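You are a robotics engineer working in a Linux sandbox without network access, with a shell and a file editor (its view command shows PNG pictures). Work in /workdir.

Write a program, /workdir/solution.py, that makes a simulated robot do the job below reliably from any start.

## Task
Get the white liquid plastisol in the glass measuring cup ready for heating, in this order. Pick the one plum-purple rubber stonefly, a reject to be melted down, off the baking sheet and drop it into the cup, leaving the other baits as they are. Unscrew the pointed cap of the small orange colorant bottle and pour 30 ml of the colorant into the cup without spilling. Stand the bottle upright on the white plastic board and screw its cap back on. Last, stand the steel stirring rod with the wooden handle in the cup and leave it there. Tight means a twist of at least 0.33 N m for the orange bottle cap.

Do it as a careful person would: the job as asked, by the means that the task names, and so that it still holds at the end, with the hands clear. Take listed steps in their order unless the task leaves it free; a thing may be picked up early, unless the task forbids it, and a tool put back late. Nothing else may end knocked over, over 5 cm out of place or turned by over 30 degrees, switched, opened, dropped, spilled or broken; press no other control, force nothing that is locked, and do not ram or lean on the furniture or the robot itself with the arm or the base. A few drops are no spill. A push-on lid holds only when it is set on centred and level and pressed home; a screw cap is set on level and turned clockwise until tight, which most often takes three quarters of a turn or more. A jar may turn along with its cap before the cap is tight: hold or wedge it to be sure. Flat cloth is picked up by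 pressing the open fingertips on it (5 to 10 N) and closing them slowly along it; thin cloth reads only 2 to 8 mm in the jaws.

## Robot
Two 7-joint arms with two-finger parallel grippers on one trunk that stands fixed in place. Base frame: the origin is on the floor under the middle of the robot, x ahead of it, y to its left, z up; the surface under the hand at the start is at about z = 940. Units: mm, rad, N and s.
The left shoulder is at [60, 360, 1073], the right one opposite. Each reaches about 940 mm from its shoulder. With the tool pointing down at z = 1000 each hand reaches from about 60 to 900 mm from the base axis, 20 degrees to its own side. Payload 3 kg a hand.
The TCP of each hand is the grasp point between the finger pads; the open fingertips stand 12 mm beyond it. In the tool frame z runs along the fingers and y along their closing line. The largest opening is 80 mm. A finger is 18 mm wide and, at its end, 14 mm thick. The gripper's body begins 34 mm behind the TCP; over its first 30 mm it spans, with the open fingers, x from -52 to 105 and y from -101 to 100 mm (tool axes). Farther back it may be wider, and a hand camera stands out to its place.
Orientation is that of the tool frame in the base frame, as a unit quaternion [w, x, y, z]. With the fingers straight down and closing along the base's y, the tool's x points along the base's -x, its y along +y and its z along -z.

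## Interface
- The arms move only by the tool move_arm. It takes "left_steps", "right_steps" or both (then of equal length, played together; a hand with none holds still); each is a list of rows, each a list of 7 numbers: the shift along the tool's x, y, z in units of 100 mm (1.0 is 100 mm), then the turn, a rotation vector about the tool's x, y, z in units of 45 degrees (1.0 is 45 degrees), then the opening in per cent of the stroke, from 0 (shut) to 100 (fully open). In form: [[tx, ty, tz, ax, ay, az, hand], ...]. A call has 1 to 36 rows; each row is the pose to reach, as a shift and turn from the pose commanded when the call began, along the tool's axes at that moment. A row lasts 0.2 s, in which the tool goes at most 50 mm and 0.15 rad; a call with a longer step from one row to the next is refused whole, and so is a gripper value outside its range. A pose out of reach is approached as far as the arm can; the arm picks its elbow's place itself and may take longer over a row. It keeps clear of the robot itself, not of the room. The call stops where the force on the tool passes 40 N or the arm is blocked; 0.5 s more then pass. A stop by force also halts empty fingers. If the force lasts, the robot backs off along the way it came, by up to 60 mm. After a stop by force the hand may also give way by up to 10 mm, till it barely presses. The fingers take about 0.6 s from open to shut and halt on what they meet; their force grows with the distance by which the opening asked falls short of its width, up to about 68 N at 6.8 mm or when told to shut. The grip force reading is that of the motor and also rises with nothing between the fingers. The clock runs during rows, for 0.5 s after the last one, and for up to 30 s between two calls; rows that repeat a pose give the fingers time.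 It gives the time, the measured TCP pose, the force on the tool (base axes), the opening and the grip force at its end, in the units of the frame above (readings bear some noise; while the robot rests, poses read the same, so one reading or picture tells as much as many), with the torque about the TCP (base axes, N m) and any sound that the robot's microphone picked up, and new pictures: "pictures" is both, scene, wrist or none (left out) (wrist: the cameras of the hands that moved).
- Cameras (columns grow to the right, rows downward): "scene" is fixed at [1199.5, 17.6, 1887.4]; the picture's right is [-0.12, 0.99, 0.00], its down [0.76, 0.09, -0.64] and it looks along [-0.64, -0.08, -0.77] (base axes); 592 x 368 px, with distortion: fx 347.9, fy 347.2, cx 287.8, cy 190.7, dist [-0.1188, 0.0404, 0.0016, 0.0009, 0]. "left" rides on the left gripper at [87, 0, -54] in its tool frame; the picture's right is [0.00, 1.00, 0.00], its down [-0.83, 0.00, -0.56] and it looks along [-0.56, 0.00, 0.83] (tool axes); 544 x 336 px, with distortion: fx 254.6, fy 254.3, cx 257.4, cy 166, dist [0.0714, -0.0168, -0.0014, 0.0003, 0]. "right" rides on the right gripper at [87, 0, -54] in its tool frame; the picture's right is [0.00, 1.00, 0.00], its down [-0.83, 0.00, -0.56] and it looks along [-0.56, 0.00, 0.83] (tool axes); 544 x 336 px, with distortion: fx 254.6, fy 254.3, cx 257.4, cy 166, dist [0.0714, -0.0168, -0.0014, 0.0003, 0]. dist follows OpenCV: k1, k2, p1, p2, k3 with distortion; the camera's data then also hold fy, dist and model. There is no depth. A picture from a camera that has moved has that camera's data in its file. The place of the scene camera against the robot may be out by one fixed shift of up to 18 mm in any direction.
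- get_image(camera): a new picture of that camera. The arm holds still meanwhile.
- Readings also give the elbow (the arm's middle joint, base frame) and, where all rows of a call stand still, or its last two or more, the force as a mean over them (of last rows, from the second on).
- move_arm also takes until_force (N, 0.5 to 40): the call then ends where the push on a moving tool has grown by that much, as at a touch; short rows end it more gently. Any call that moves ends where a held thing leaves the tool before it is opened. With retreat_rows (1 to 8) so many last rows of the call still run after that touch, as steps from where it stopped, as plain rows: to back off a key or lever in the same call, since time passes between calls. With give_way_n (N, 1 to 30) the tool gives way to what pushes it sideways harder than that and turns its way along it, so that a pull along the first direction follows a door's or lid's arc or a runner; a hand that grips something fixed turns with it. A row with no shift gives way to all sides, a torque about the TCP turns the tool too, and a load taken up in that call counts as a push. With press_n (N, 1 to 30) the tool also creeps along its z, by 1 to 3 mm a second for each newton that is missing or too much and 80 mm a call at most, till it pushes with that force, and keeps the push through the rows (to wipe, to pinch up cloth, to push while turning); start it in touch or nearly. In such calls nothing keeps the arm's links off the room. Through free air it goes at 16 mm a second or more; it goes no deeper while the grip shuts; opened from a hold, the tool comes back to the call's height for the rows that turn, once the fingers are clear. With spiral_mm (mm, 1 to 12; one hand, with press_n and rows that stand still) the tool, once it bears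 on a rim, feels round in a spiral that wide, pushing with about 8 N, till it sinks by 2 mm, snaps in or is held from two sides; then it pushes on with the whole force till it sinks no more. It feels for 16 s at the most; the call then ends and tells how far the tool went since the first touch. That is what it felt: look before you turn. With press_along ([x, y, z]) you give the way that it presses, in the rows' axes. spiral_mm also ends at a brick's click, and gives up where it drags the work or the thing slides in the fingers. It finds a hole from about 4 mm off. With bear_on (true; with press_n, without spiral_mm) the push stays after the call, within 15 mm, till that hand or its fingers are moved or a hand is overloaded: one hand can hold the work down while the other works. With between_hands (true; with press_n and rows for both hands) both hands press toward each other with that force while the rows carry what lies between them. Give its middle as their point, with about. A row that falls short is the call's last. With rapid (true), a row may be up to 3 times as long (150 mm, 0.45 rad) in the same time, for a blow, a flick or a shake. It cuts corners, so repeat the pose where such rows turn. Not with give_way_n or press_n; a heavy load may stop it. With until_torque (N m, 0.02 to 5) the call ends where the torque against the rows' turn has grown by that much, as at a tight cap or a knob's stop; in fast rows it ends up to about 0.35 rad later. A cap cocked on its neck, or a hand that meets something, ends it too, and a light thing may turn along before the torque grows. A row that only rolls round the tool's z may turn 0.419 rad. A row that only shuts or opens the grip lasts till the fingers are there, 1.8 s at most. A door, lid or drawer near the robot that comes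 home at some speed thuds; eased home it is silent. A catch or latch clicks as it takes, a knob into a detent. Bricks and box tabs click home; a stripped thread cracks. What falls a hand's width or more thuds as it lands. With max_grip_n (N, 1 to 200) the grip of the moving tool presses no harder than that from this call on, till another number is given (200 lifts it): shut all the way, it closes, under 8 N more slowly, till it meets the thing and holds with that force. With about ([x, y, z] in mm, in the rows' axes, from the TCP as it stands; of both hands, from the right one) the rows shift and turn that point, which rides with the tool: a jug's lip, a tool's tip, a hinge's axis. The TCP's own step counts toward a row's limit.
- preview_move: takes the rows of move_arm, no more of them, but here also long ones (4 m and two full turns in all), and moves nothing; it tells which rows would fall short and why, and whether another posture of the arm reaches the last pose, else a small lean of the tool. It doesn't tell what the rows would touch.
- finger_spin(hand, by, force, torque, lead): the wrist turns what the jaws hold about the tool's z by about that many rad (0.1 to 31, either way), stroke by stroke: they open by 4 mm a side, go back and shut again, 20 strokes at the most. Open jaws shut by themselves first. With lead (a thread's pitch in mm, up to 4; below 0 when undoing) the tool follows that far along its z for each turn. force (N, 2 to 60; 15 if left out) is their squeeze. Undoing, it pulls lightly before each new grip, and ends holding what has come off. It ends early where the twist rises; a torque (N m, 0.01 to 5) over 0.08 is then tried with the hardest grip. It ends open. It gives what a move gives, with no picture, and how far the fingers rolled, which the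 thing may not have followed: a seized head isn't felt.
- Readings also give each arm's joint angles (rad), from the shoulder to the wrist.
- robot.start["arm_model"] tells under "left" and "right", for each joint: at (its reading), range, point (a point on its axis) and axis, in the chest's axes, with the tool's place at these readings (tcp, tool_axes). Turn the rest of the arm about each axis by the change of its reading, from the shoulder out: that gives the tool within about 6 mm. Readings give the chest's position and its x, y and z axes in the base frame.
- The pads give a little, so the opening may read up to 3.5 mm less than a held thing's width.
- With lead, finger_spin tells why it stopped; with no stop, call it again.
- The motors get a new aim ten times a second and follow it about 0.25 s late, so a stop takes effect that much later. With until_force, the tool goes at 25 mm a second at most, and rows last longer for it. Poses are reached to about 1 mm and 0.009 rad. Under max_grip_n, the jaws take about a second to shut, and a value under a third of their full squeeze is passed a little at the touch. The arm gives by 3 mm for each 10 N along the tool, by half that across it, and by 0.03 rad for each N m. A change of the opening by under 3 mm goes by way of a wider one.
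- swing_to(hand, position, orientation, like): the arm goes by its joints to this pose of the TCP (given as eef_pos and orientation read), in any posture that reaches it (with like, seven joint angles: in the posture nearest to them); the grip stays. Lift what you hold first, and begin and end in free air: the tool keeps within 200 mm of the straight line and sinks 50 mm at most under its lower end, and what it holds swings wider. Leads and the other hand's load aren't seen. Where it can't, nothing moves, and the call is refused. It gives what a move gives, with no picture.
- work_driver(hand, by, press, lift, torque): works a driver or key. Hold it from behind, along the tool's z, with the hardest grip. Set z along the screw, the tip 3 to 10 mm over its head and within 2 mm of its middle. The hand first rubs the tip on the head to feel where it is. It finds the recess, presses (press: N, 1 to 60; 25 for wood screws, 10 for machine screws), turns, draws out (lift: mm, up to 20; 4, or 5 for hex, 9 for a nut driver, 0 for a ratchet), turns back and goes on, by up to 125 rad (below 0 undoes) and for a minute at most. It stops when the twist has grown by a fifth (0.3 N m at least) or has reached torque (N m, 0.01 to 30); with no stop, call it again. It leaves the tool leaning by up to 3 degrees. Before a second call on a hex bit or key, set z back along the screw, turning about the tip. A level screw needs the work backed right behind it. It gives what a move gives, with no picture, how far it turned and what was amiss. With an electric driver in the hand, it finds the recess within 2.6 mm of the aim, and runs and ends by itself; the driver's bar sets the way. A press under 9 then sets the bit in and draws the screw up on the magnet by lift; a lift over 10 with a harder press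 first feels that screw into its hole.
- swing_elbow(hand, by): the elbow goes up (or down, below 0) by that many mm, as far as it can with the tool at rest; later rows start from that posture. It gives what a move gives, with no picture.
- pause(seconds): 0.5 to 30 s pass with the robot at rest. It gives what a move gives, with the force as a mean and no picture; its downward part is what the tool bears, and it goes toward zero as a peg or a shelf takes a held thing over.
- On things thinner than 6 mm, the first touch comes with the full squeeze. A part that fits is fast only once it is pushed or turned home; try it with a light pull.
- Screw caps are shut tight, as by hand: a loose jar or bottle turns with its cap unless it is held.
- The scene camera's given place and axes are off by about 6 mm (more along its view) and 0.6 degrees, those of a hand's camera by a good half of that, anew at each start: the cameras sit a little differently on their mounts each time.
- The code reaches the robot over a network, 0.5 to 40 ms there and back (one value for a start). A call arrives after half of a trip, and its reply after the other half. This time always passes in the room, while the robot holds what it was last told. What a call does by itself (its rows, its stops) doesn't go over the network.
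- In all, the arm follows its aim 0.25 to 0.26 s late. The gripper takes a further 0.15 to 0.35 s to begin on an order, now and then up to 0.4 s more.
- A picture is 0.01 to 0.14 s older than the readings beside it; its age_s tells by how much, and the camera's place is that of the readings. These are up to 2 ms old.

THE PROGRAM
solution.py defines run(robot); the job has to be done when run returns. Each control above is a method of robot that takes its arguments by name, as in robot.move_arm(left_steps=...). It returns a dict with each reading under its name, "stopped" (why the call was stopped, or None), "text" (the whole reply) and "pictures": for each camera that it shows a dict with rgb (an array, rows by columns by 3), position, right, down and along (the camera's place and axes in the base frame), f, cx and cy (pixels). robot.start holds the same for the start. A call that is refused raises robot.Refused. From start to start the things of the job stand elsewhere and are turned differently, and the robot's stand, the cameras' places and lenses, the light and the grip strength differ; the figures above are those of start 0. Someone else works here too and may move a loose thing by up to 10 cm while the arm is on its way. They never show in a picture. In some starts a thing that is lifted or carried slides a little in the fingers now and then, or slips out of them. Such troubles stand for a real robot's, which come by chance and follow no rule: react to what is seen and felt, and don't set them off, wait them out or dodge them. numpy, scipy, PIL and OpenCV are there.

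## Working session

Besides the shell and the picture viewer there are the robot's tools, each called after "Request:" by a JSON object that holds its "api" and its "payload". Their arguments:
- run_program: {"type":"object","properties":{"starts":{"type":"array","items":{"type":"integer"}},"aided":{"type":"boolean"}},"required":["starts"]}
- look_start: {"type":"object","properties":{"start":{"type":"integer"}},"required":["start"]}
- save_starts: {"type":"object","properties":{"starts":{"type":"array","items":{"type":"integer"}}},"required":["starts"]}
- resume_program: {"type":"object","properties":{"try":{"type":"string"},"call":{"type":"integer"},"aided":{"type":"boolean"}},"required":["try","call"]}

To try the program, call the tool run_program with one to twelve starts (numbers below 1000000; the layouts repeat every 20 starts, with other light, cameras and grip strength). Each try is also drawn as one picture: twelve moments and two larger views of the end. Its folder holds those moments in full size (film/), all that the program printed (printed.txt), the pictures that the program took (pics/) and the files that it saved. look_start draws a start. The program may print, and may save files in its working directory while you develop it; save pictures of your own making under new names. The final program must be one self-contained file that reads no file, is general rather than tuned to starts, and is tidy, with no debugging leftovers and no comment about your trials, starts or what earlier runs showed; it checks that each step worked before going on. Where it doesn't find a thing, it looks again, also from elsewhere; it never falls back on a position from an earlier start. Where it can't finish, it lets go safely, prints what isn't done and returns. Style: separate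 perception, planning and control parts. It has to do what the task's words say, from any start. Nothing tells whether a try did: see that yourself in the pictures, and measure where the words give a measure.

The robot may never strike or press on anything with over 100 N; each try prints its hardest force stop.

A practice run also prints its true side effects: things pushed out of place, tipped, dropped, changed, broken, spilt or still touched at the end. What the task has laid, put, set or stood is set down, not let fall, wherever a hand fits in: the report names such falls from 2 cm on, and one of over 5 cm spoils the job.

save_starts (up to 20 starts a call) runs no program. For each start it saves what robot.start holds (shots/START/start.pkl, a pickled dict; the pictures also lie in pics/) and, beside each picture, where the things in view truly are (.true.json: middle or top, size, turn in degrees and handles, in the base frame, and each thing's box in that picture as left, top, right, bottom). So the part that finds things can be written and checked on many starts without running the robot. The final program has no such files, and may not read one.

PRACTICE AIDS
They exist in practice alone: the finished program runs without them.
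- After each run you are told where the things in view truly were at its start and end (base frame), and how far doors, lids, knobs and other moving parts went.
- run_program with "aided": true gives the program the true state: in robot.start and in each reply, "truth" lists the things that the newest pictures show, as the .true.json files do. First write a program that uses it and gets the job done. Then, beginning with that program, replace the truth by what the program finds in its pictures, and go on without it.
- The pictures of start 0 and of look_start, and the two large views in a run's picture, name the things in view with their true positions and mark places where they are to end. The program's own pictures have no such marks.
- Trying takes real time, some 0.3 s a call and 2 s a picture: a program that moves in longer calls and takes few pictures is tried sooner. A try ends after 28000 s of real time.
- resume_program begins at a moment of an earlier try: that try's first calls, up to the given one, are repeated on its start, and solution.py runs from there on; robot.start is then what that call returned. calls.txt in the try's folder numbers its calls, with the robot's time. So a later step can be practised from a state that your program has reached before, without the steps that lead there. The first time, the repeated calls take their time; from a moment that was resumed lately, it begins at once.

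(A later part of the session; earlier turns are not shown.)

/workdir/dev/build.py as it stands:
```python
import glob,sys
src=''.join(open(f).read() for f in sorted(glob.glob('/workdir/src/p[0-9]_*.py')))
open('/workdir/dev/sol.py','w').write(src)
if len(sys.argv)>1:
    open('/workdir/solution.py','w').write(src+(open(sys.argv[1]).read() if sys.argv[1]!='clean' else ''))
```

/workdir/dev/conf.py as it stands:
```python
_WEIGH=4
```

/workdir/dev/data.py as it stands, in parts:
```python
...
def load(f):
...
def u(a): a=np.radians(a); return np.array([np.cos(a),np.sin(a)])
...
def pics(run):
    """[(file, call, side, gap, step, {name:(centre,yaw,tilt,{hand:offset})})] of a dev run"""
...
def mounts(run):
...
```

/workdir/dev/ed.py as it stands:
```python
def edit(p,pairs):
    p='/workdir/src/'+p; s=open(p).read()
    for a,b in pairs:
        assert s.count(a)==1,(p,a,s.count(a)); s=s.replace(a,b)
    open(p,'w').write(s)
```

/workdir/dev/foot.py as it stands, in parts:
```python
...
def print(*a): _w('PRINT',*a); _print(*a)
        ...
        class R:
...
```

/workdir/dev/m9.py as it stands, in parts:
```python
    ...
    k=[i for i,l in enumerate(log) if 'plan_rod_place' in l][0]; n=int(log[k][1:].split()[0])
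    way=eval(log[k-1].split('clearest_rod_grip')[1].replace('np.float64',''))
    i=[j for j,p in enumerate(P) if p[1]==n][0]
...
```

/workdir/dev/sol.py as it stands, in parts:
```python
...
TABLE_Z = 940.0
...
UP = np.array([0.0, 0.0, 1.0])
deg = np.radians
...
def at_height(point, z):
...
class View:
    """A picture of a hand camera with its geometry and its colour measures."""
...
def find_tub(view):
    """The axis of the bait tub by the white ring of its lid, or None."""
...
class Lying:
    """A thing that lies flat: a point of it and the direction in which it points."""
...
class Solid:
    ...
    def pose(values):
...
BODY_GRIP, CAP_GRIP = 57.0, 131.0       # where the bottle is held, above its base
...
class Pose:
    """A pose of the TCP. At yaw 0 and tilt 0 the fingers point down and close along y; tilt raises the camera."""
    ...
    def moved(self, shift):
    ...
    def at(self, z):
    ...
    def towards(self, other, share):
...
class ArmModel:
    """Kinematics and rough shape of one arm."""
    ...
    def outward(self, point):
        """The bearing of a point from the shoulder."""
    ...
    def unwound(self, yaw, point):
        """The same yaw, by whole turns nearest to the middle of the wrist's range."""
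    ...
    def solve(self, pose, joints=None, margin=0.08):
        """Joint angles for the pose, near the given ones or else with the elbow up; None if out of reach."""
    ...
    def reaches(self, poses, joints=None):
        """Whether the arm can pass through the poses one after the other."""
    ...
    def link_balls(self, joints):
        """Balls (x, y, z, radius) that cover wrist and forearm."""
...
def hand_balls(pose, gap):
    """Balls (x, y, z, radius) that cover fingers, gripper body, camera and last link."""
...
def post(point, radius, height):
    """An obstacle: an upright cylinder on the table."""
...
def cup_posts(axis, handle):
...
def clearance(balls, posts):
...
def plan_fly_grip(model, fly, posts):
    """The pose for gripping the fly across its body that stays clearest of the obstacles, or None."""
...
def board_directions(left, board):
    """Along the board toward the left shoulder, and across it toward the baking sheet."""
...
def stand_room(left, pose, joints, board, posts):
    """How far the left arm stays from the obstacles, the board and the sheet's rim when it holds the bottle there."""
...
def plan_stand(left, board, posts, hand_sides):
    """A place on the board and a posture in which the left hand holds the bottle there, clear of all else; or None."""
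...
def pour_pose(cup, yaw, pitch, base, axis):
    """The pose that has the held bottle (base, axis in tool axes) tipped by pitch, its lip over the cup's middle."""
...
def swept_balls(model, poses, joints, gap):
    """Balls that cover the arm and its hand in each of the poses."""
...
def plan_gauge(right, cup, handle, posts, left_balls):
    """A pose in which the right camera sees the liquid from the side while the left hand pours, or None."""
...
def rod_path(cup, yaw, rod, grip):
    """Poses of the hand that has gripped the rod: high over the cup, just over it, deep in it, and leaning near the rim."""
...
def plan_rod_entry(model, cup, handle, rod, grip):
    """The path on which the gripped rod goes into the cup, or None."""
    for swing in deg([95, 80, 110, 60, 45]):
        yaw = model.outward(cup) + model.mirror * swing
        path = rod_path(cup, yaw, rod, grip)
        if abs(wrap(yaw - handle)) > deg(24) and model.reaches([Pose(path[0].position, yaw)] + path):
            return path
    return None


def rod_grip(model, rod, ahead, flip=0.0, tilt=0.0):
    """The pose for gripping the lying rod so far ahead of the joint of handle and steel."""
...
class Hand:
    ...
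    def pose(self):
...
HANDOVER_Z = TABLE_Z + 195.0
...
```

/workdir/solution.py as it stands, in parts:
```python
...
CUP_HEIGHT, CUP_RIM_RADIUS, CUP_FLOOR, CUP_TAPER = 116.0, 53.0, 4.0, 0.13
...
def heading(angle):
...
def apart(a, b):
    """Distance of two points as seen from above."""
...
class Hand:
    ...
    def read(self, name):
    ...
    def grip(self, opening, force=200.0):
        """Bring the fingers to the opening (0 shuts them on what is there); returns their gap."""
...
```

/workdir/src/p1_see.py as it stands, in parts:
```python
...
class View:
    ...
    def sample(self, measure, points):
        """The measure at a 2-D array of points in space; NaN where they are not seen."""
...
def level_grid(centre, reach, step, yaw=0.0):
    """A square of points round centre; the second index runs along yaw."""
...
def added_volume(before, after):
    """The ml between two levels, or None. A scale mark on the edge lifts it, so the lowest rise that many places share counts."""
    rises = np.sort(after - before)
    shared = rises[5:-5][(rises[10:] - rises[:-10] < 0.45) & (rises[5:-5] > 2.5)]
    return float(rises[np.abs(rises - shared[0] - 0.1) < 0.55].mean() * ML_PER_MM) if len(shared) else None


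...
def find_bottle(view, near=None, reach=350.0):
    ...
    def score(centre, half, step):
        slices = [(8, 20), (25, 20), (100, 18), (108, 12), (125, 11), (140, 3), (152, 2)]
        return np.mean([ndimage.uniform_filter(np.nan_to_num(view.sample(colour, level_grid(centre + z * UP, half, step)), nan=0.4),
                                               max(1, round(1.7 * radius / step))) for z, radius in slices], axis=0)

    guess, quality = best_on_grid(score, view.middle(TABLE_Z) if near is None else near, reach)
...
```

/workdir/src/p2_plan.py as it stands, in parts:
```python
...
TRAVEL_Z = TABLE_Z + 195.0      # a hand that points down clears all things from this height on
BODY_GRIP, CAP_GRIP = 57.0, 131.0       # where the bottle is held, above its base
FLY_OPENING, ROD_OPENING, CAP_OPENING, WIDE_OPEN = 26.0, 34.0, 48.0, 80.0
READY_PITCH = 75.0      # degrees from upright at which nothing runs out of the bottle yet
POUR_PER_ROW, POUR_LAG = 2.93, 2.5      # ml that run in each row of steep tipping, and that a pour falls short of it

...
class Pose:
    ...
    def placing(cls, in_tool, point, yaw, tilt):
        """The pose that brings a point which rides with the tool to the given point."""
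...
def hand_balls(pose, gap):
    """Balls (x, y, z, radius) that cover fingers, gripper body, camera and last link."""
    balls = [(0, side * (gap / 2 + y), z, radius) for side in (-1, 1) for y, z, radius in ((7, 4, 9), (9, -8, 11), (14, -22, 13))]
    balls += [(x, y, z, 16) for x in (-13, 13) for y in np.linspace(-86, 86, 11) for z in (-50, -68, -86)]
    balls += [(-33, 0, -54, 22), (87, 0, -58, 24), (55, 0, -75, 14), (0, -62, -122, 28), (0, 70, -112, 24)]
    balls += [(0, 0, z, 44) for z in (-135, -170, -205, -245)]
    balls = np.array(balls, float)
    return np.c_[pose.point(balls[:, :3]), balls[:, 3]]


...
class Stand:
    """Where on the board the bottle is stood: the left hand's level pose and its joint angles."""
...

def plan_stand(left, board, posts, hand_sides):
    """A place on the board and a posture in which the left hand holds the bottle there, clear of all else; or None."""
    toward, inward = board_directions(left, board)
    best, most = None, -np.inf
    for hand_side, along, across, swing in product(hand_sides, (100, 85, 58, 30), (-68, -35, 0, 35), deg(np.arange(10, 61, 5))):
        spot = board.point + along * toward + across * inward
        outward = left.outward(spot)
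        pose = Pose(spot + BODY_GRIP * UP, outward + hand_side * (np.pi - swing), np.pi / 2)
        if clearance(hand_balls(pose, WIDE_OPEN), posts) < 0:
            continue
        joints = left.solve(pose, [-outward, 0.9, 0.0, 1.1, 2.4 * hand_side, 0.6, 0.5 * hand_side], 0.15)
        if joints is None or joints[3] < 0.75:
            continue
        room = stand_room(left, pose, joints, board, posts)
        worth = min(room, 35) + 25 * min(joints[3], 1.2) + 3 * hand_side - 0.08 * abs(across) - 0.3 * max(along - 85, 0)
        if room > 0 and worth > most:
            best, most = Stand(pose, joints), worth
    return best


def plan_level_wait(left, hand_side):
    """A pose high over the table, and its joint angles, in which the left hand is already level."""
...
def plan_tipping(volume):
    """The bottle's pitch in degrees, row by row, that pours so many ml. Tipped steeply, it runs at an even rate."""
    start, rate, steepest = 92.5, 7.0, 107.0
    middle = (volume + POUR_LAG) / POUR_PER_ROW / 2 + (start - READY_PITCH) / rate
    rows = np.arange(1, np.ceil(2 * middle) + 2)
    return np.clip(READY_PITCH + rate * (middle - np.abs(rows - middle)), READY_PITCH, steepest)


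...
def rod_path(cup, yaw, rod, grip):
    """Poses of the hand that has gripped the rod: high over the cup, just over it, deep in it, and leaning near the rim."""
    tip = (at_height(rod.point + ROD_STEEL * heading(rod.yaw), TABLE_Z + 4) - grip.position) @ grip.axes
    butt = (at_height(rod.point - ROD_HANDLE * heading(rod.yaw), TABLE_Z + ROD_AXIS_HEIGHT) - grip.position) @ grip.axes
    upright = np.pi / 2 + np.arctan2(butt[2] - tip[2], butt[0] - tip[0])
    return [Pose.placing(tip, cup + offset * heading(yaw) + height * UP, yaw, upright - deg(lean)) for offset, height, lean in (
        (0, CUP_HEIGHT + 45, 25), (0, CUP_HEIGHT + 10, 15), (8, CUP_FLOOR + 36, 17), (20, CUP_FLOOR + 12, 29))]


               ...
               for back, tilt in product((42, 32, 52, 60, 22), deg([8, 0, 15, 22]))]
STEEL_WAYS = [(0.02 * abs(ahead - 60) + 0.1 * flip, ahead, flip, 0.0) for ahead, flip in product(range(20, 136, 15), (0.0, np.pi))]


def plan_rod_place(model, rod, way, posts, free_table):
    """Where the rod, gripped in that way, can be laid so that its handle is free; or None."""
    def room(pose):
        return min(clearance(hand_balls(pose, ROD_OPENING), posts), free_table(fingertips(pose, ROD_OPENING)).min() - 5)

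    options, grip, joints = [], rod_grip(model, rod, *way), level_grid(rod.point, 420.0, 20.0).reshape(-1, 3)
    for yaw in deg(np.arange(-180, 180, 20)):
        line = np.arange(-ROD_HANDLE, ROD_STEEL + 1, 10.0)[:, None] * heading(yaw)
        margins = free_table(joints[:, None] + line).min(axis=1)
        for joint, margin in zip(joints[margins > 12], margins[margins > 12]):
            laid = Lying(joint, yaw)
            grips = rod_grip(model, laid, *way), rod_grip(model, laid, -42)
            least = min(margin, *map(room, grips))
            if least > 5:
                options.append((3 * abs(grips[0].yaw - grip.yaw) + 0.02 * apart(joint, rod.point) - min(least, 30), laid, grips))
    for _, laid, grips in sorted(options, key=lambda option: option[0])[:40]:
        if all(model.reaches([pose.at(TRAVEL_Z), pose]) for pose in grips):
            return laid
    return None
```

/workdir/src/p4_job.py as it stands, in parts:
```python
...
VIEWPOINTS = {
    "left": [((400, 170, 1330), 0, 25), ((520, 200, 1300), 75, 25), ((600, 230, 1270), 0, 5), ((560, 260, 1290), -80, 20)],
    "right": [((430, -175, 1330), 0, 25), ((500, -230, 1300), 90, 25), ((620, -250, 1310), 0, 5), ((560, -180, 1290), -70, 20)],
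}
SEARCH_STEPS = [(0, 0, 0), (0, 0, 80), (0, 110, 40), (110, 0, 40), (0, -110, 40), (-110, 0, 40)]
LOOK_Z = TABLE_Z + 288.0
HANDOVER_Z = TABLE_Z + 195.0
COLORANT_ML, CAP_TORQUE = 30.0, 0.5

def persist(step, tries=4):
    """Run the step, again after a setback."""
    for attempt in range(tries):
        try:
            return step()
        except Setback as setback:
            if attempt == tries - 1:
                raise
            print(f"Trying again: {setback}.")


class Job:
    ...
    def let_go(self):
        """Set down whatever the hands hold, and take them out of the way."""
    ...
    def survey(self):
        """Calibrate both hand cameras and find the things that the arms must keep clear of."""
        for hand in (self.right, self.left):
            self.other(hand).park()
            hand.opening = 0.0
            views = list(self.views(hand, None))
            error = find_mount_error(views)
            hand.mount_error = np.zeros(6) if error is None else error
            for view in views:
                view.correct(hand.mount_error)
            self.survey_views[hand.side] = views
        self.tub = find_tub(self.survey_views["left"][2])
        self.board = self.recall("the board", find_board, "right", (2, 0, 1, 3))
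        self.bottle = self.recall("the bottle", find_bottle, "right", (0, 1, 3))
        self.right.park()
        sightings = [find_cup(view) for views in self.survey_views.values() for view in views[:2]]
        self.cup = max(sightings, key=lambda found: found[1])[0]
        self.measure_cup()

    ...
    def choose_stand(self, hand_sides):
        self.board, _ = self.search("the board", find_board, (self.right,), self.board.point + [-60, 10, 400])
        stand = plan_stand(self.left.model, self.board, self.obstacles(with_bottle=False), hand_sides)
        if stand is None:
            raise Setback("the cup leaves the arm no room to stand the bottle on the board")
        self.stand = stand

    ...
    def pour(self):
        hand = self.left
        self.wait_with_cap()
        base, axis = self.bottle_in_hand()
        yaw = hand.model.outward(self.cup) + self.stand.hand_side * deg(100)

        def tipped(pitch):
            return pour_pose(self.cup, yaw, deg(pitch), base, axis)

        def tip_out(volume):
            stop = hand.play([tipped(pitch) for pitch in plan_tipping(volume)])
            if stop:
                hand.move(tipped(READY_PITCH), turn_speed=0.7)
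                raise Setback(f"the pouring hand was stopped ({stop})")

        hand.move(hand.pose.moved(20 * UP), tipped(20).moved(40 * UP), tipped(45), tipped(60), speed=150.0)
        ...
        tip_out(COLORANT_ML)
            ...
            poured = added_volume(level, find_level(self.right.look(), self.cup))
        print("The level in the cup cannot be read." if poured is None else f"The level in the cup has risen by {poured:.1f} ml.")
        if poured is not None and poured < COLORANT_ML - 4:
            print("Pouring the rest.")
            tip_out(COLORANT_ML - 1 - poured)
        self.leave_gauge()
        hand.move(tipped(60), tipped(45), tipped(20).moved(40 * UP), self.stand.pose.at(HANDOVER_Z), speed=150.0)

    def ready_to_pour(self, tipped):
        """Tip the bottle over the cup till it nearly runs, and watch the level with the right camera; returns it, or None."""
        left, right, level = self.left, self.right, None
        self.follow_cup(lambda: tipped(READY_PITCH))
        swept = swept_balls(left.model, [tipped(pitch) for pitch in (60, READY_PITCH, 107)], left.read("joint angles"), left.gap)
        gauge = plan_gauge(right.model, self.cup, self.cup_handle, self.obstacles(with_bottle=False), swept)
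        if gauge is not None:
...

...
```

```bash
cd /workdir; cat > dev/mc.py <<'E'
import sys; sys.path.insert(0,'/workdir/dev')
import sol,numpy as np,time,itertools
from sol import *
from data import *
np.set_printoptions(precision=0,suppress=True)
rng=np.random.default_rng(int(sys.argv[1]))
st=pickle.load(open(f'/workdir/shots/0/start.pkl','rb')); L=ArmModel(st,'left'); R=ArmModel(st,'right')
A=np.array([u(135),u(45)])
for k in range(int(sys.argv[2])):
    off=np.array([rng.choice([-760,-709,-659]),rng.choice([340,390])])
    W=lambda p,z=940.:np.r_[(off+np.array(p))@A,z]
    c=[rng.uniform(350,515),rng.uniform(-95,62)]; cup=W(c); h=rng.uniform(0,6.28)
    while True:
        b=[rng.uniform(220,480),rng.uniform(-110,100)]
        if clearance(np.array([[*W(b),22]]),cup_posts(cup,h))>10: break
    bottle=W(b); board=Lying(W([0,0],951.),deg(135)); posts=cup_posts(cup,h)+[post(W([277,220]),57,65)]
    S=plan_stand(L,board,posts,(1,-1)); msg=[]
    if S is None: msg.append('NOSTAND')
    else:
        tw,iw=board_directions(L,board); room=stand_room(L,S.pose,S.joints,board,posts)
        if room<12 or S.hand_side<0: msg.append(('stand',int(S.hand_side),round((S.pose.position-board.point)@tw),round((S.pose.position-board.point)@iw),round(room)))
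        base,axis=np.array([-57.,0,0]),np.array([1.,0,0]); yaw=L.outward(cup)+S.hand_side*deg(100)
        tp=lambda p:pour_pose(cup,yaw,deg(p),base,axis); j=S.joints; a=S.pose
        for p in [S.pose.at(HANDOVER_Z),tp(20).moved(40*UP),tp(45),tp(60),tp(75),tp(107),tp(75)]:
            for s in np.linspace(0.2,1,5):
                j=None if j is None else L.solve(a.towards(p,s),j)
            a=p
        if j is None: msg.append('NOPOUR')
        else:
            sw=swept_balls(L,[tp(60),tp(75),tp(107)],j,42); g=plan_gauge(R,cup,h,posts,sw)
            if g is None: msg.append('nogauge')
            if clearance(sw,posts)<8: msg.append(('pourroom',round(clearance(sw,posts))))
        hold=S.pose.at(HANDOVER_Z); offer=Pose(hold.position+74*UP,R.unwound(hold.yaw-np.pi/2,hold.position))
        if not R.reaches([offer]): msg.append('NOOFFER')
    if not R.reaches([Pose(bottle+187*UP,deg(y)) for y in (100,190,100,10)]+[Pose(bottle+131*UP,deg(10))]): msg.append('NOBOTTLE')
    fly=Lying(W([366,311],948.),deg(37))
    if plan_fly_grip(L,fly,posts+[post(bottle,22,161)]) is None: msg.append('NOFLY')
    rod=Lying(W([569,39],948.),deg(45)); g=rod_grip(L,rod,-42,0,-deg(8))
    if plan_rod_entry(L,cup,h,rod,g) is None: msg.append('NOENTRY')
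    if msg: print(off,np.array(c),round(np.degrees(h)),np.array(b),cup,msg,flush=True)
E
(OMP_NUM_THREADS=1 python3 dev/mc.py 1 100 > /tmp/mc1.txt &  OMP_NUM_THREADS=1 python3 dev/mc.py 2 100 > /tmp/mc2.txt; wait); cat /tmp/mc1.txt /tmp/mc2.txt
```

```text
[-760  390] [396. -19.] 353 [470.  42.] [520.   5. 940.] [('stand', 1, 58, -68, 9)]
[-760  390] [396. -70.] 349 [382.  53.] [484. -31. 940.] [('stand', 1, 58, 35, 0), 'NOOFFER']
[-709  340] [363.  39.] 310 [448. -11.] [513.  24. 940.] [('stand', -1, 85, -68, 15)]
[-709  340] [351.   6.] 259 [437. -51.] [498.  -8. 940.] [('stand', 1, 30, 35, 7)]
[-760  390] [371. -36.] 151 [372.  66.] [525. -25. 940.] ['NOSTAND']
[-659  390] [375.  56.] 145 [252.  44.] [517. 115. 940.] [('stand', -1, 85, -68, 34)]
[-659  390] [350. -38.] 21 [238. -93.] [467.  31. 940.] [('stand', 1, 30, 0, 10)]
[-709  390] [371.  32.] 299 [271. -59.] [537.  59. 940.] [('stand', -1, 85, -68, 15)]
[-760  340] [377. -46.] 191 [314.  75.] [478. -63. 940.] [('stand', 1, 58, 0, 9)]
[-709  340] [356.  26.] 342 [279. -76.] [509.   9. 940.] [('stand', -1, 85, -68, 7)]
[-760  340] [364.   7.] 133 [444.  84.] [526. -35. 940.] ['NOSTAND']
[-659  390] [377.  34.] 279 [469. -34.] [499. 100. 940.] [('stand', 1, 30, 0, 11)]
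[-760  340] [356.  15.] 164 [453.  65.] [537. -34. 940.] ['NOSTAND']
[-760  340] [384.  -7.] 277 [237. -71.] [501. -30. 940.] [('stand', 1, 58, 35, 11)]
[-760  390] [389. -83.] 268 [231.  37.] [479. -45. 940.] ['NOOFFER']
[-659  340] [352.  45.] 344 [264. -78.] [489.  55. 940.] [('stand', -1, 58, -68, 20)]
[-760  340] [370.  33.] 247 [458.  83.] [539. -12. 940.] [('stand', 1, 58, -68, 1)]
[-760  390] [371.   1.] 51 [268.  54.] [551.   1. 940.] ['NOSTAND']
[-760  390] [354. -87.] 236 [449. -18.] [501. -73. 940.] ['NOOFFER']
[-760  390] [392. -52.] 171 [277. -15.] [499. -21. 940.] ['NOOFFER']
[-709  390] [357.   8.] 285 [ 230. -107.] [530.  33. 940.] [('stand', 1, 30, 35, 7), 'NOOFFER']
[-760  390] [383.  52.] 290 [258. -64.] [579.  46. 940.] [('stand', -1, 100, -68, 14), 'nogauge']
[-659  390] [366.  52.] 270 [445. -12.] [520. 106. 940.] [('stand', -1, 85, -68, 25)]
[-760  390] [401. -36.] 93 [246. -62.] [504.  -4. 940.] ['NOOFFER']
[-760  340] [365.  43.] 39 [280. -66.] [550.  -8. 940.] [('stand', -1, 100, -68, 5), 'nogauge', 'NOENTRY']
```

```bash
cd /workdir; cat > dev/mc2.py <<'E'
import sys; sys.path.insert(0,'/workdir/dev')
import sol,numpy as np,time,itertools
from sol import *
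from data import *
np.set_printoptions(precision=2,suppress=True)
st=pickle.load(open(f'/workdir/shots/0/start.pkl','rb')); L=ArmModel(st,'left'); R=ArmModel(st,'right')
A=np.array([u(135),u(45)])
cases=[((-760,390),(371,-36),151),((-760,340),(364,7),133),((-760,340),(356,15),164),((-760,390),(371,1),51),((-760,340),(370,33),247),((-760,390),(396,-70),349),((-760,390),(401,-36),93),((-760,340),(397,48),311)]
for off,c,h in cases[int(sys.argv[1])::2]:
    off=np.array(off); W=lambda p,z=940.:np.r_[(off+np.array(p))@A,z]
    cup=W(c); board=Lying(W([0,0],951.),deg(135)); posts=cup_posts(cup,deg(h))+[post(W([277,220]),57,65)]
    toward,inward=board_directions(L,board); res=[]
    for hs,along,across,swing,lean in product((1,-1),(105,85,58,30,0,-30),(-68,-35,0,35,68),deg(np.arange(0,91,7.5)),deg([0,10,20])):
        spot=board.point+along*toward+across*inward; outward=L.outward(spot)
        pose=Pose(spot+BODY_GRIP*UP,outward+hs*(np.pi-swing),np.pi/2+lean)
        if clearance(hand_balls(pose,80),posts)<0: continue
        j=L.solve(pose,[-outward,0.9,0,1.1,2.4*hs,0.6,0.5*hs],0.15)
        if j is None: continue
        res.append((round(stand_room(L,pose,j,board,posts)),hs,along,across,round(np.degrees(swing)),round(np.degrees(lean)),round(j[3],2),round(j[5],2),R.reaches([Pose(spot+z*UP,R.unwound(pose.yaw,spot)) for z in (131,221)])))
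    print(off,c,h)
    for lean in (0,10,20): print('  ',sorted([r for r in res if r[5]==lean and r[-1]],reverse=True)[:3])
E
(OMP_NUM_THREADS=1 python3 dev/mc2.py 0 > /tmp/mc1.txt &  OMP_NUM_THREADS=1 python3 dev/mc2.py 1 > /tmp/mc2.txt; wait); cat /tmp/mc1.txt /tmp/mc2.txt | sed 's/np.float64//g'
```

```text
[-760  390] (371, -36) 151
   [(-2, 1, 58, -68, 45, 0, (0.62), (0.96), True), (-4, 1, 105, 35, 30, 0, (1.22), (0.78), True), (-4, 1, 85, -68, 53, 0, (0.81), (1.13), True)]
   [(-14, 1, 58, -68, 38, 10, (0.8), (0.95), True), (-15, 1, 58, 0, 22, 10, (0.91), (0.76), True), (-17, 1, 58, -35, 30, 10, (0.89), (0.85), True)]
   [(-11, 1, 58, 0, 22, 20, (0.89), (0.94), True), (-13, 1, 85, -35, 38, 20, (1.03), (1.17), True), (-13, 1, 58, -35, 30, 20, (0.84), (1.01), True)]
[-760  340] (356, 15) 164
   [(-3, -1, 105, -68, 38, 0, (1.23), (0.91), True), (-6, -1, 85, -68, 38, 0, (1.08), (0.88), True), (-10, -1, 105, -35, 45, 0, (1.15), (1.03), True)]
   [(-20, -1, 105, -68, 38, 10, (1.23), (1.06), True), (-23, 1, 58, -68, 38, 10, (0.8), (0.95), True), (-26, -1, 105, -35, 38, 10, (1.23), (1.06), True)]
   [(-23, 1, 58, -68, 38, 20, (0.71), (1.07), True), (-25, 1, 85, -68, 53, 20, (0.63), (1.3), True), (-28, 1, 58, -35, 38, 20, (0.71), (1.07), True)]
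[-760  340] (370, 33) 247
   [(1, 1, 58, -68, 30, 0, (0.9), (0.71), True), (-3, 1, 58, -68, 45, 0, (0.62), (0.96), True), (-4, 1, 58, -68, 38, 0, (0.82), (0.84), True)]
   [(-7, 1, 58, -68, 30, 10, (0.91), (0.86), True), (-14, 1, 58, -68, 38, 10, (0.8), (0.95), True), (-15, 1, 58, -35, 30, 10, (0.91), (0.86), True)]
   [(-12, 1, 58, -68, 30, 20, (0.86), (1.02), True), (-15, 1, 58, -68, 22, 20, (0.94), (0.96), True), (-16, 1, 58, -35, 38, 20, (0.71), (1.07), True)]
[-760  390] (401, -36) 93
   [(24, 1, 58, 0, 15, 0, (0.85), (0.46), True), (19, 1, 58, -68, 22, 0, (0.92), (0.59), True), (18, 1, 58, -35, 22, 0, (0.91), (0.58), True)]
   [(13, 1, 58, -35, 22, 10, (0.94), (0.77), True), (13, 1, 58, -68, 30, 10, (0.91), (0.86), True), (12, 1, 58, 0, 15, 10, (0.93), (0.68), True)]
   [(-4, 1, 58, 0, 7, 20, (0.95), (0.82), True), (-4, 1, 58, -35, 7, 20, (0.98), (0.83), True), (-6, 1, 58, 0, 15, 20, (0.94), (0.89), True)]
[-760  340] (364, 7) 133
   [(-6, -1, 85, -68, 38, 0, (1.08), (0.88), True), (-10, 1, 85, -68, 53, 0, (0.81), (1.13), True), (-10, -1, 105, -35, 45, 0, (1.15), (1.03), True)]
   [(-20, -1, 105, -68, 38, 10, (1.23), (1.06), True), (-24, 1, 58, -68, 38, 10, (0.8), (0.95), True), (-26, -1, 85, -68, 38, 10, (1.08), (1.02), True)]
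   [(-19, 1, 105, -68, 53, 20, (0.93), (1.36), True), (-21, 1, 58, 0, 30, 20, (0.85), (1.01), True), (-22, 1, 85, -68, 45, 20, (0.9), (1.24), True)]
[-760  390] (371, 1) 51
   [(-4, 1, 58, -68, 45, 0, (0.62), (0.96), True), (-6, -1, 85, -68, 38, 0, (1.08), (0.88), True), (-8, 1, 58, -68, 30, 0, (0.9), (0.71), True)]
   [(-12, 1, 58, -68, 38, 10, (0.8), (0.95), True), (-14, 1, 58, -68, 30, 10, (0.91), (0.86), True), (-18, 1, 58, -35, 30, 10, (0.89), (0.85), True)]
   [(-16, 1, 58, -68, 38, 20, (0.71), (1.07), True), (-16, 1, 58, -68, 30, 20, (0.86), (1.02), True), (-17, 1, 85, -35, 45, 20, (0.88), (1.23), True)]
[-760  390] (396, -70) 349
   [(-1, 1, 58, -68, 45, 0, (0.62), (0.96), True), (-2, 1, 105, 35, 22, 0, (1.24), (0.68), True), (-2, 1, 58, 0, 30, 0, (0.85), (0.7), True)]
   [(-8, 1, 58, -68, 38, 10, (0.8), (0.95), True), (-9, 1, 58, 0, 22, 10, (0.91), (0.76), True), (-10, 1, 105, 35, 15, 10, (1.29), (0.82), True)]
   [(-9, 1, 58, 0, 22, 20, (0.89), (0.94), True), (-12, 1, 105, -35, 38, 20, (1.19), (1.22), True), (-12, 1, 58, -35, 30, 20, (0.84), (1.01), True)]
[-760  340] (397, 48) 311
   [(7, -1, 85, -68, 30, 0, (1.14), (0.76), True), (5, -1, 105, -68, 30, 0, (1.28), (0.8), True), (2, -1, 105, -35, 38, 0, (1.23), (0.91), True)]
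   [(-6, -1, 105, -68, 30, 10, (1.29), (0.98), True), (-11, -1, 85, -68, 30, 10, (1.15), (0.93), True), (-13, -1, 85, -35, 30, 10, (1.15), (0.93), True)]
   [(-7, -1, 58, -68, 0, 20, (0.99), (0.81), True), (-8, -1, 85, -68, 0, 20, (1.22), (0.9), True), (-12, 1, 58, -68, 30, 20, (0.86), (1.02), True)]
```

```bash
cd /workdir; python3 - <<'E'
import sys; sys.path.insert(0,'dev')
from ed import edit
edit('p2_plan.py',[('''def plan_stand(left, board, posts, hand_sides):
    """A place on the board and a posture in which the left hand holds the bottle there, clear of all else; or None."""
    toward, inward = board_directions(left, board)
    best, most = None, -np.inf
    for hand_side, along, across, swing in product(hand_sides, (100, 85, 58, 30), (-68, -35, 0, 35), deg(np.arange(10, 61, 5))):
''','''def plan_stand(left, right, board, posts, hand_sides):
    """Where and how the left hand holds the bottle on the board, clear of all else and in the right's reach; or None."""
    toward, inward = board_directions(left, board)
    options, swings = [], deg(np.arange(10, 61, 5))
    for hand_side, along, across, swing in product(hand_sides, (100, 85, 58, 30), (-68, -35, 0, 35), swings):
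'''),
('''        if room > 0 and worth > most:
            best, most = Stand(pose, joints), worth
    return best


def plan_level_wait''','''        if room > -BALL_SLACK:
            options.append((worth + 3 * min(room - 5, 0), Stand(pose, joints)))
    for _, stand in sorted(options, key=lambda option: -option[0]):
        over = at_height(stand.pose.position, HANDOVER_Z + CAP_GRIP - BODY_GRIP + 35)
        if right.reaches([Pose(over, right.unwound(stand.pose.yaw, over))]):
            return stand
    return None


def plan_level_wait'''),
('''BODY_GRIP, CAP_GRIP =''','''HANDOVER_Z = TABLE_Z + 195.0    # the height at which the left hand takes the bottle from the right
BALL_SLACK = 7.0        # by how much the balls that cover an arm overstate it
BODY_GRIP, CAP_GRIP ='''),
])
edit('p4_job.py',[('HANDOVER_Z = TABLE_Z + 195.0\n',''),('plan_stand(self.left.model, self.board,','plan_stand(self.left.model, self.right.model, self.board,')])
E
python3 dev/build.py; sed -i 's/plan_stand(L,board/plan_stand(L,R,board/' dev/mc.py; sed -i "s/plan_stand(L,board/plan_stand(L,ArmModel(st,'right'),board/" dev/m6.py
(OMP_NUM_THREADS=1 python3 dev/mc.py 1 100 > /tmp/mc1.txt &  OMP_NUM_THREADS=1 python3 dev/mc.py 2 100 > /tmp/mc2.txt; wait); cat /tmp/mc1.txt /tmp/mc2.txt; python3 dev/m6.py | cut -c1-50
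```

```text
[-760  390] [396. -19.] 353 [470.  42.] [520.   5. 940.] [('stand', 1, 58, -68, 9)]
[-760  390] [396. -70.] 349 [382.  53.] [484. -31. 940.] [('stand', 1, 58, -35, -3)]
[-709  340] [363.  39.] 310 [448. -11.] [513.  24. 940.] [('stand', -1, 85, -68, 15)]
[-709  340] [351.   6.] 259 [437. -51.] [498.  -8. 940.] [('stand', 1, 30, 35, 7)]
[-760  390] [371. -36.] 151 [372.  66.] [525. -25. 940.] [('stand', 1, 58, -35, -3)]
[-659  390] [375.  56.] 145 [252.  44.] [517. 115. 940.] [('stand', -1, 85, -68, 34)]
[-659  390] [350. -38.] 21 [238. -93.] [467.  31. 940.] [('stand', 1, 30, 0, 10)]
[-709  390] [371.  32.] 299 [271. -59.] [537.  59. 940.] [('stand', -1, 85, -68, 15)]
[-709  390] [386. -69.] 329 [261.  49.] [455.  -1. 940.] [('stand', 1, 58, 0, 10)]
[-760  340] [377. -46.] 191 [314.  75.] [478. -63. 940.] [('stand', 1, 58, 0, 9)]
[-709  340] [356.  26.] 342 [279. -76.] [509.   9. 940.] [('stand', -1, 85, -68, 7)]
[-760  340] [364.   7.] 133 [444.  84.] [526. -35. 940.] [('stand', -1, 100, -68, -4), 'nogauge']
[-659  390] [377.  34.] 279 [469. -34.] [499. 100. 940.] [('stand', 1, 30, 0, 11)]
[-760  340] [356.  15.] 164 [453.  65.] [537. -34. 940.] [('stand', -1, 100, -68, -4), 'nogauge']
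[-760  340] [384.  -7.] 277 [237. -71.] [501. -30. 940.] [('stand', 1, 58, 0, 5)]
[-659  340] [352.  45.] 344 [264. -78.] [489.  55. 940.] [('stand', -1, 58, -68, 20)]
[-760  340] [370.  33.] 247 [458.  83.] [539. -12. 940.] [('stand', 1, 58, -68, 1)]
[-760  390] [371.   1.] 51 [268.  54.] [551.   1. 940.] [('stand', -1, 100, -68, -4), 'nogauge']
[-760  390] [354. -87.] 236 [449. -18.] [501. -73. 940.] [('stand', 1, 58, -68, 7)]
[-760  390] [392. -52.] 171 [277. -15.] [499. -21. 940.] [('stand', 1, 58, -35, 9)]
[-709  390] [357.   8.] 285 [ 230. -107.] [530.  33. 940.] [('stand', -1, 85, -68, 7)]
[-760  390] [383.  52.] 290 [258. -64.] [579.  46. 940.] [('stand', -1, 100, -68, 14), 'nogauge']
[-659  390] [366.  52.] 270 [445. -12.] [520. 106. 940.] [('stand', -1, 85, -68, 25)]
[-760  340] [365.  43.] 39 [280. -66.] [550.  -8. 940.] [('stand', -1, 100, -68, 5), 'nogauge', 'NOENTRY']
{'name': 'white board', 'top': [778.0, -297.0, 950
0 (1, 58, 0, 28, np.float64(0.86)) [(-42, -8), (-4
1 (1, 30, -35, 36, np.float64(1.12)) [(-42, -8), (
2 (1, 85, -35, 45, np.float64(1.48)) [(-42, -8), N
3 (1, 58, -68, 9, np.float64(0.87)) [(-42, -8), No
4 (1, 85, -35, 36, np.float64(1.16)) [None, (-42, 
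5 (1, 58, -35, 44, np.float64(1.32)) [(-42, -8), (
6 (1, 85, -35, 45, np.float64(1.48)) [None, (-42, 
7 (1, 58, -35, 41, np.float64(1.31)) [(-42, -8), (
8 (1, 30, -35, 29, np.float64(1.12)) [(-42, -8), N
9 (1, 30, -35, 47, np.float64(1.44)) [(-42, -22), 
10 (1, 85, -35, 36, np.float64(1.16)) [None, (-42,
11 (1, 85, -35, 44, np.float64(1.48)) [None, (-42,
12 (1, 30, -68, 20, np.float64(1.4)) [(-42, 0), (-
13 (1, 85, -35, 48, np.float64(1.47)) [(-42, -8), 
14 (1, 58, -35, 36, np.float64(1.59)) [(-42, -22),
15 (1, 30, -35, 42, np.float64(1.11)) [(-42, -8), 
16 (1, 58, -35, 43, np.float64(1.32)) [(-60, -8), 
17 (1, 30, -35, 36, np.float64(1.12)) [(-42, -8), 
18 (1, 58, -68, 22, np.float64(0.92)) [(-42, -8), 
19 (1, 58, -35, 44, np.float64(1.32)) [None, (-42,
```

```bash
cd /workdir; cat > /tmp/t.py <<'E'
import sys; sys.path.insert(0,'/workdir/dev')
from sol import *
from data import *
st=pickle.load(open(f'/workdir/shots/0/start.pkl','rb')); L=ArmModel(st,'left')
rod=Lying(np.array([345,80,948.]),deg(45)); g=rod_grip(L,rod,-42,0,-deg(8))
for cup in ([550,-8],[579,46],[500,-80],[400,0],[380,120],[450,170]):
    cup=np.r_[cup,940.]; o=[]
    for sw in range(-120,150,15):
        yaw=L.outward(cup)+deg(sw); p=rod_path(cup,yaw,rod,g); j=None; ok=True
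        for q in [Pose(p[0].position,yaw)]+p:
            j=L.solve(q,j)
            if j is None: ok=False;break
        if ok: o.append((sw,round(float(j[3]),1),round(float(j[5]),1),int(L.link_balls(j)[:,2].min()-940)))
    print(cup,o)
E
python3 /tmp/t.py
```

```text
[550.  -8. 940.] [(-120, 2.0, 0.9, 264), (-105, 1.9, 1.2, 274), (-90, 1.8, 1.4, 285), (-75, 1.6, 1.7, 297), (-60, 1.5, 1.9, 304), (60, 1.5, 1.9, 304), (75, 1.6, 1.7, 300), (90, 1.8, 1.4, 296), (105, 1.9, 1.2, 292)]
[579.  46. 940.] [(-120, 2.0, 0.9, 265), (-105, 1.9, 1.2, 275), (-90, 1.8, 1.4, 285), (-75, 1.6, 1.7, 297), (-60, 1.5, 1.9, 304), (60, 1.5, 1.9, 304), (75, 1.6, 1.7, 300), (90, 1.8, 1.4, 296), (105, 1.9, 1.2, 292)]
[500. -80. 940.] [(-120, 1.9, 0.9, 263), (-105, 1.8, 1.2, 273), (-90, 1.7, 1.4, 284), (-75, 1.6, 1.7, 295), (-60, 1.4, 1.9, 304), (60, 1.4, 1.9, 304), (75, 1.6, 1.7, 299), (90, 1.7, 1.4, 295), (105, 1.8, 1.2, 291)]
[400.   0. 940.] [(-120, 2.3, 0.9, 267), (-105, 2.3, 1.1, 278), (-90, 2.2, 1.4, 290), (-75, 2.1, 1.6, 302), (-60, 2.0, 1.8, 306), (-45, 1.9, 1.9, 310), (-30, 1.8, 2.1, 313), (-15, 1.7, 2.1, 316), (0, 1.7, 2.2, 316), (15, 1.7, 2.1, 316), (30, 1.8, 2.1, 313), (45, 1.9, 1.9, 310), (60, 2.0, 1.8, 306), (75, 2.1, 1.6, 302), (90, 2.2, 1.4, 298), (105, 2.3, 1.1, 293)]
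[380. 120. 940.] [(-120, 2.7, 0.7, 256), (-105, 2.6, 1.0, 270), (-90, 2.5, 1.3, 284), (-75, 2.4, 1.5, 299), (-60, 2.3, 1.7, 305), (-45, 2.2, 1.9, 310), (-30, 2.1, 2.0, 313), (-15, 2.1, 2.1, 316), (0, 2.0, 2.1, 316), (15, 2.1, 2.1, 316), (30, 2.1, 2.0, 313), (45, 2.2, 1.9, 310), (60, 2.3, 1.7, 305), (75, 2.4, 1.5, 300), (90, 2.5, 1.3, 295), (105, 2.6, 1.0, 290)]
[450. 170. 940.] [(-120, 2.5, 0.8, 261), (-105, 2.5, 1.1, 274), (-90, 2.4, 1.3, 287), (-75, 2.3, 1.5, 301), (-60, 2.2, 1.7, 306), (-45, 2.1, 1.9, 310), (-30, 2.0, 2.0, 313), (-15, 1.9, 2.1, 316), (0, 1.9, 2.1, 316), (15, 1.9, 2.1, 316), (30, 2.0, 2.0, 313), (45, 2.1, 1.9, 310), (60, 2.2, 1.7, 306), (75, 2.3, 1.5, 301), (90, 2.4, 1.3, 297), (105, 2.5, 1.1, 292)]
```

```bash
cd /workdir; python3 - <<'E'
import sys; sys.path.insert(0,'dev')
from ed import edit
edit('p2_plan.py',[('deg([95, 80, 110, 60, 45])','deg([95, 80, 104, 60, 45, -80])'),
('BALL_SLACK = 7.0        # by how much the balls that cover an arm overstate it','BALL_SLACK = 7.0        # the balls that cover an arm are generous and may overlap an obstacle by this much')])
E
python3 dev/build.py; cat > /tmp/t.py <<'E'
import sys; sys.path.insert(0,'/workdir/dev')
from sol import *
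from data import *
np.set_printoptions(precision=0,suppress=True)
for d in sorted(glob.glob('/workdir/runs/024_*')):
    run=os.path.basename(d); M=mounts(run); P=[p for p in pics(run) if p[4]=='survey' and p[2]=='left'][:4]
    print(run,[find_tub(View(load(p[0]),p[3],M['left'])) for p in P])
E
python3 /tmp/t.py | sed 's/array//g'; awk 'length>125{print FILENAME": "FNR": "length}' src/*.py
```

```text
024_start141 [None, ([700.,  93., 940.]), ([703.,  91., 940.]), ([704.,  91., 940.])]
024_start142 [None, ([700.,  91., 940.]), ([702.,  92., 940.]), ([703.,  92., 940.])]
024_start143 [None, None, ([738.,  54., 940.]), ([740.,  54., 940.])]
024_start145 [None, ([698.,  93., 940.]), ([702.,  90., 940.]), ([702.,  91., 940.])]
024_start146 [None, ([699.,  92., 940.]), ([700.,  91., 940.]), ([701.,  91., 940.])]
024_start147 [None, ([730., 126., 940.]), ([735., 126., 940.]), ([736., 126., 940.])]
024_start148 [None, ([700.,  91., 940.]), ([703.,  91., 940.]), ([704.,  90., 940.])]
024_start151 [None, ([701.,  91., 940.]), ([702.,  91., 940.]), ([703.,  91., 940.])]
024_start152 [None, ([700., 161., 940.]), ([701., 161., 940.]), ([702., 161., 940.])]
024_start154 [None, ([700., 162., 940.]), ([702., 162., 940.]), ([702., 162., 940.])]
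024_start158 [None, None, ([739.,  55., 940.]), ([739.,  55., 940.])]
024_start159 [None, ([701.,  91., 940.]), ([702.,  91., 940.]), ([704.,  91., 940.])]
src/p1_see.py: 221: 130
src/p1_see.py: 458: 132
src/p2_plan.py: 116: 130
src/p2_plan.py: 281: 128
src/p2_plan.py: 321: 131
src/p2_plan.py: 338: 129
src/p4_job.py: 6: 128
src/p4_job.py: 316: 130
src/p4_job.py: 324: 126
src/p4_job.py: 327: 129
```

```bash
cd /workdir; python3 - <<'E'
import sys; sys.path.insert(0,'dev')
from ed import edit
edit('p1_see.py',[('''    """The ml between two levels, or None. A scale mark on the edge lifts it, so the lowest rise that many places share counts."""
''','''    """The ml between two levels, or None.

    A scale mark on the liquid's edge seems to lift it, so the lowest rise that many places share counts.
    """
'''),
('''        slices = [(8, 20), (25, 20), (100, 18), (108, 12), (125, 11), (140, 3), (152, 2)]
        return np.mean([ndimage.uniform_filter(np.nan_to_num(view.sample(colour, level_grid(centre + z * UP, half, step)), nan=0.4),
                                               max(1, round(1.7 * radius / step))) for z, radius in slices], axis=0)
''','''        slices = []
        for z, radius in ((8, 20), (25, 20), (100, 18), (108, 12), (125, 11), (140, 3), (152, 2)):
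            plan = np.nan_to_num(view.sample(colour, level_grid(centre + z * UP, half, step)), nan=0.4)
            slices.append(ndimage.uniform_filter(plan, max(1, round(1.7 * radius / step))))
        return np.mean(slices, axis=0)
''')])
edit('p2_plan.py',[('''    balls = [(0, side * (gap / 2 + y), z, radius) for side in (-1, 1) for y, z, radius in ((7, 4, 9), (9, -8, 11), (14, -22, 13))]
''','''    finger = (7, 4, 9), (9, -8, 11), (14, -22, 13)
    balls = [(0, side * (gap / 2 + y), z, radius) for side in (-1, 1) for y, z, radius in finger]
'''),
('''    return [Pose.placing(tip, cup + offset * heading(yaw) + height * UP, yaw, upright - deg(lean)) for offset, height, lean in (
        (0, CUP_HEIGHT + 45, 25), (0, CUP_HEIGHT + 10, 15), (8, CUP_FLOOR + 36, 17), (20, CUP_FLOOR + 12, 29))]
''','''    stages = (0, CUP_HEIGHT + 45, 25), (0, CUP_HEIGHT + 10, 15), (8, CUP_FLOOR + 36, 17), (20, CUP_FLOOR + 12, 29)
    return [Pose.placing(tip, cup + offset * heading(yaw) + height * UP, yaw, upright - deg(lean))
            for offset, height, lean in stages]
'''),
('''STEEL_WAYS = [(0.02 * abs(ahead - 60) + 0.1 * flip, ahead, flip, 0.0) for ahead, flip in product(range(20, 136, 15), (0.0, np.pi))]
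''','''STEEL_WAYS = [(0.02 * abs(ahead - 60) + 0.1 * flip, ahead, flip, 0.0)
              for ahead, flip in product(range(20, 136, 15), (0.0, np.pi))]
'''),
('''                options.append((3 * abs(grips[0].yaw - grip.yaw) + 0.02 * apart(joint, rod.point) - min(least, 30), laid, grips))
''','''                cost = 3 * abs(grips[0].yaw - grip.yaw) + 0.02 * apart(joint, rod.point) - min(least, 30)
                options.append((cost, laid, grips))
''')])
edit('p4_job.py',[('''    "left": [((400, 170, 1330), 0, 25), ((520, 200, 1300), 75, 25), ((600, 230, 1270), 0, 5), ((560, 260, 1290), -80, 20)],
    "right": [((430, -175, 1330), 0, 25), ((500, -230, 1300), 90, 25), ((620, -250, 1310), 0, 5), ((560, -180, 1290), -70, 20)],
''','''    "left": [((400, 170, 1330), 0, 25), ((520, 200, 1300), 75, 25),
             ((600, 230, 1270), 0, 5), ((560, 260, 1290), -80, 20)],
    "right": [((430, -175, 1330), 0, 25), ((500, -230, 1300), 90, 25),
              ((620, -250, 1310), 0, 5), ((560, -180, 1290), -70, 20)],
'''),
('''        print("The level in the cup cannot be read." if poured is None else f"The level in the cup has risen by {poured:.1f} ml.")
        if poured is not None and poured < COLORANT_ML - 4:
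            print("Pouring the rest.")
            tip_out(COLORANT_ML - 1 - poured)
''','''        if poured is None:
            print("The level in the cup cannot be read.")
        elif poured < COLORANT_ML - 4:
            print(f"The level in the cup has risen by only {poured:.1f} ml; pouring the rest.")
            tip_out(COLORANT_ML - 1 - poured)
        else:
            print(f"The level in the cup has risen by {poured:.1f} ml.")
'''),
('''        """Tip the bottle over the cup till it nearly runs, and watch the level with the right camera; returns it, or None."""
''','''        """Tip the bottle over the cup till it nearly runs; returns the level as the right camera sees it, or None."""
'''),
('''        swept = swept_balls(left.model, [tipped(pitch) for pitch in (60, READY_PITCH, 107)], left.read("joint angles"), left.gap)
''','''        poses = [tipped(pitch) for pitch in (60, READY_PITCH, STEEPEST_PITCH)]
        swept = swept_balls(left.model, poses, left.read("joint angles"), left.gap)
'''),
('''        self.tub = find_tub(self.survey_views["left"][2])
''','''        tubs = (find_tub(self.survey_views["left"][index]) for index in (2, 3, 1))
        self.tub = next((axis for axis in tubs if axis is not None), None)
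'''),
('''        except Setback as setback:
            job.let_go()
            print(f"Not done: {'; '.join(name for name, _ in steps[index:])}. Reason: {setback}.")
''','''        except (Setback, ValueError) as trouble:
            job.let_go()
            print(f"Not done: {'; '.join(name for name, _ in steps[index:])}. Reason: {trouble}.")
''')])
edit('p2_plan.py',[('''READY_PITCH = 75.0      # degrees from upright at which nothing runs out of the bottle yet
''','''READY_PITCH, STEEPEST_PITCH = 75.0, 107.0       # degrees from upright: nothing runs out of the bottle yet; it runs fully
'''),('''    start, rate, steepest = 92.5, 7.0, 107.0
''','''    start, rate = 92.5, 7.0
'''),('READY_PITCH, steepest)','READY_PITCH, STEEPEST_PITCH)')])
E
: > dev/conf.py; python3 dev/build.py clean; python3 dev/names.py; awk 'length>125{print FILENAME": "FNR": "length}' solution.py; wc -l solution.py; tail -25 solution.py; cp -r src src_v25
```

```text
attr? self STEP 431
attr? self STEP 432
attr? self MARGIN 431
attr? self MARGIN 432
attr? self MARGIN 432
attr? self STEP 444
attr? self STEP 444
attr? self MARGIN 444
lines 1625 longest 124
1625 solution.py
        hand.move(above, speed=100.0)
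        hand.feel(inside, leaning, leaning.moved(-25 * UP), force=2.0, speed=25.0)
        if -6 < hand.position[2] - leaning.position[2] < 40:
            hand.feel(hand.pose.moved(25 * (0.5 * heading(leaning.yaw) - UP)), force=2.5, speed=15.0)
        if hand.position[2] > leaning.position[2] + 12:
            raise Setback("the rod does not go down into the cup")


def run(robot):
    job = Job(robot)
    steps = [("finding the things", job.survey),
             ("dropping the stonefly into the cup", job.drop_fly),
             ("unscrewing the cap", job.open_bottle),
             ("pouring the colorant", job.pour),
             ("standing the bottle on the board", job.stand_bottle),
             ("screwing the cap on", job.close_bottle),
             ("standing the rod in the cup", job.stand_rod)]
    for index, (_, step) in enumerate(steps):
        try:
            step()
        except (Setback, ValueError) as trouble:
            job.let_go()
            print(f"Not done: {'; '.join(name for name, _ in steps[index:])}. Reason: {trouble}.")
            return
    print("Done.")
```

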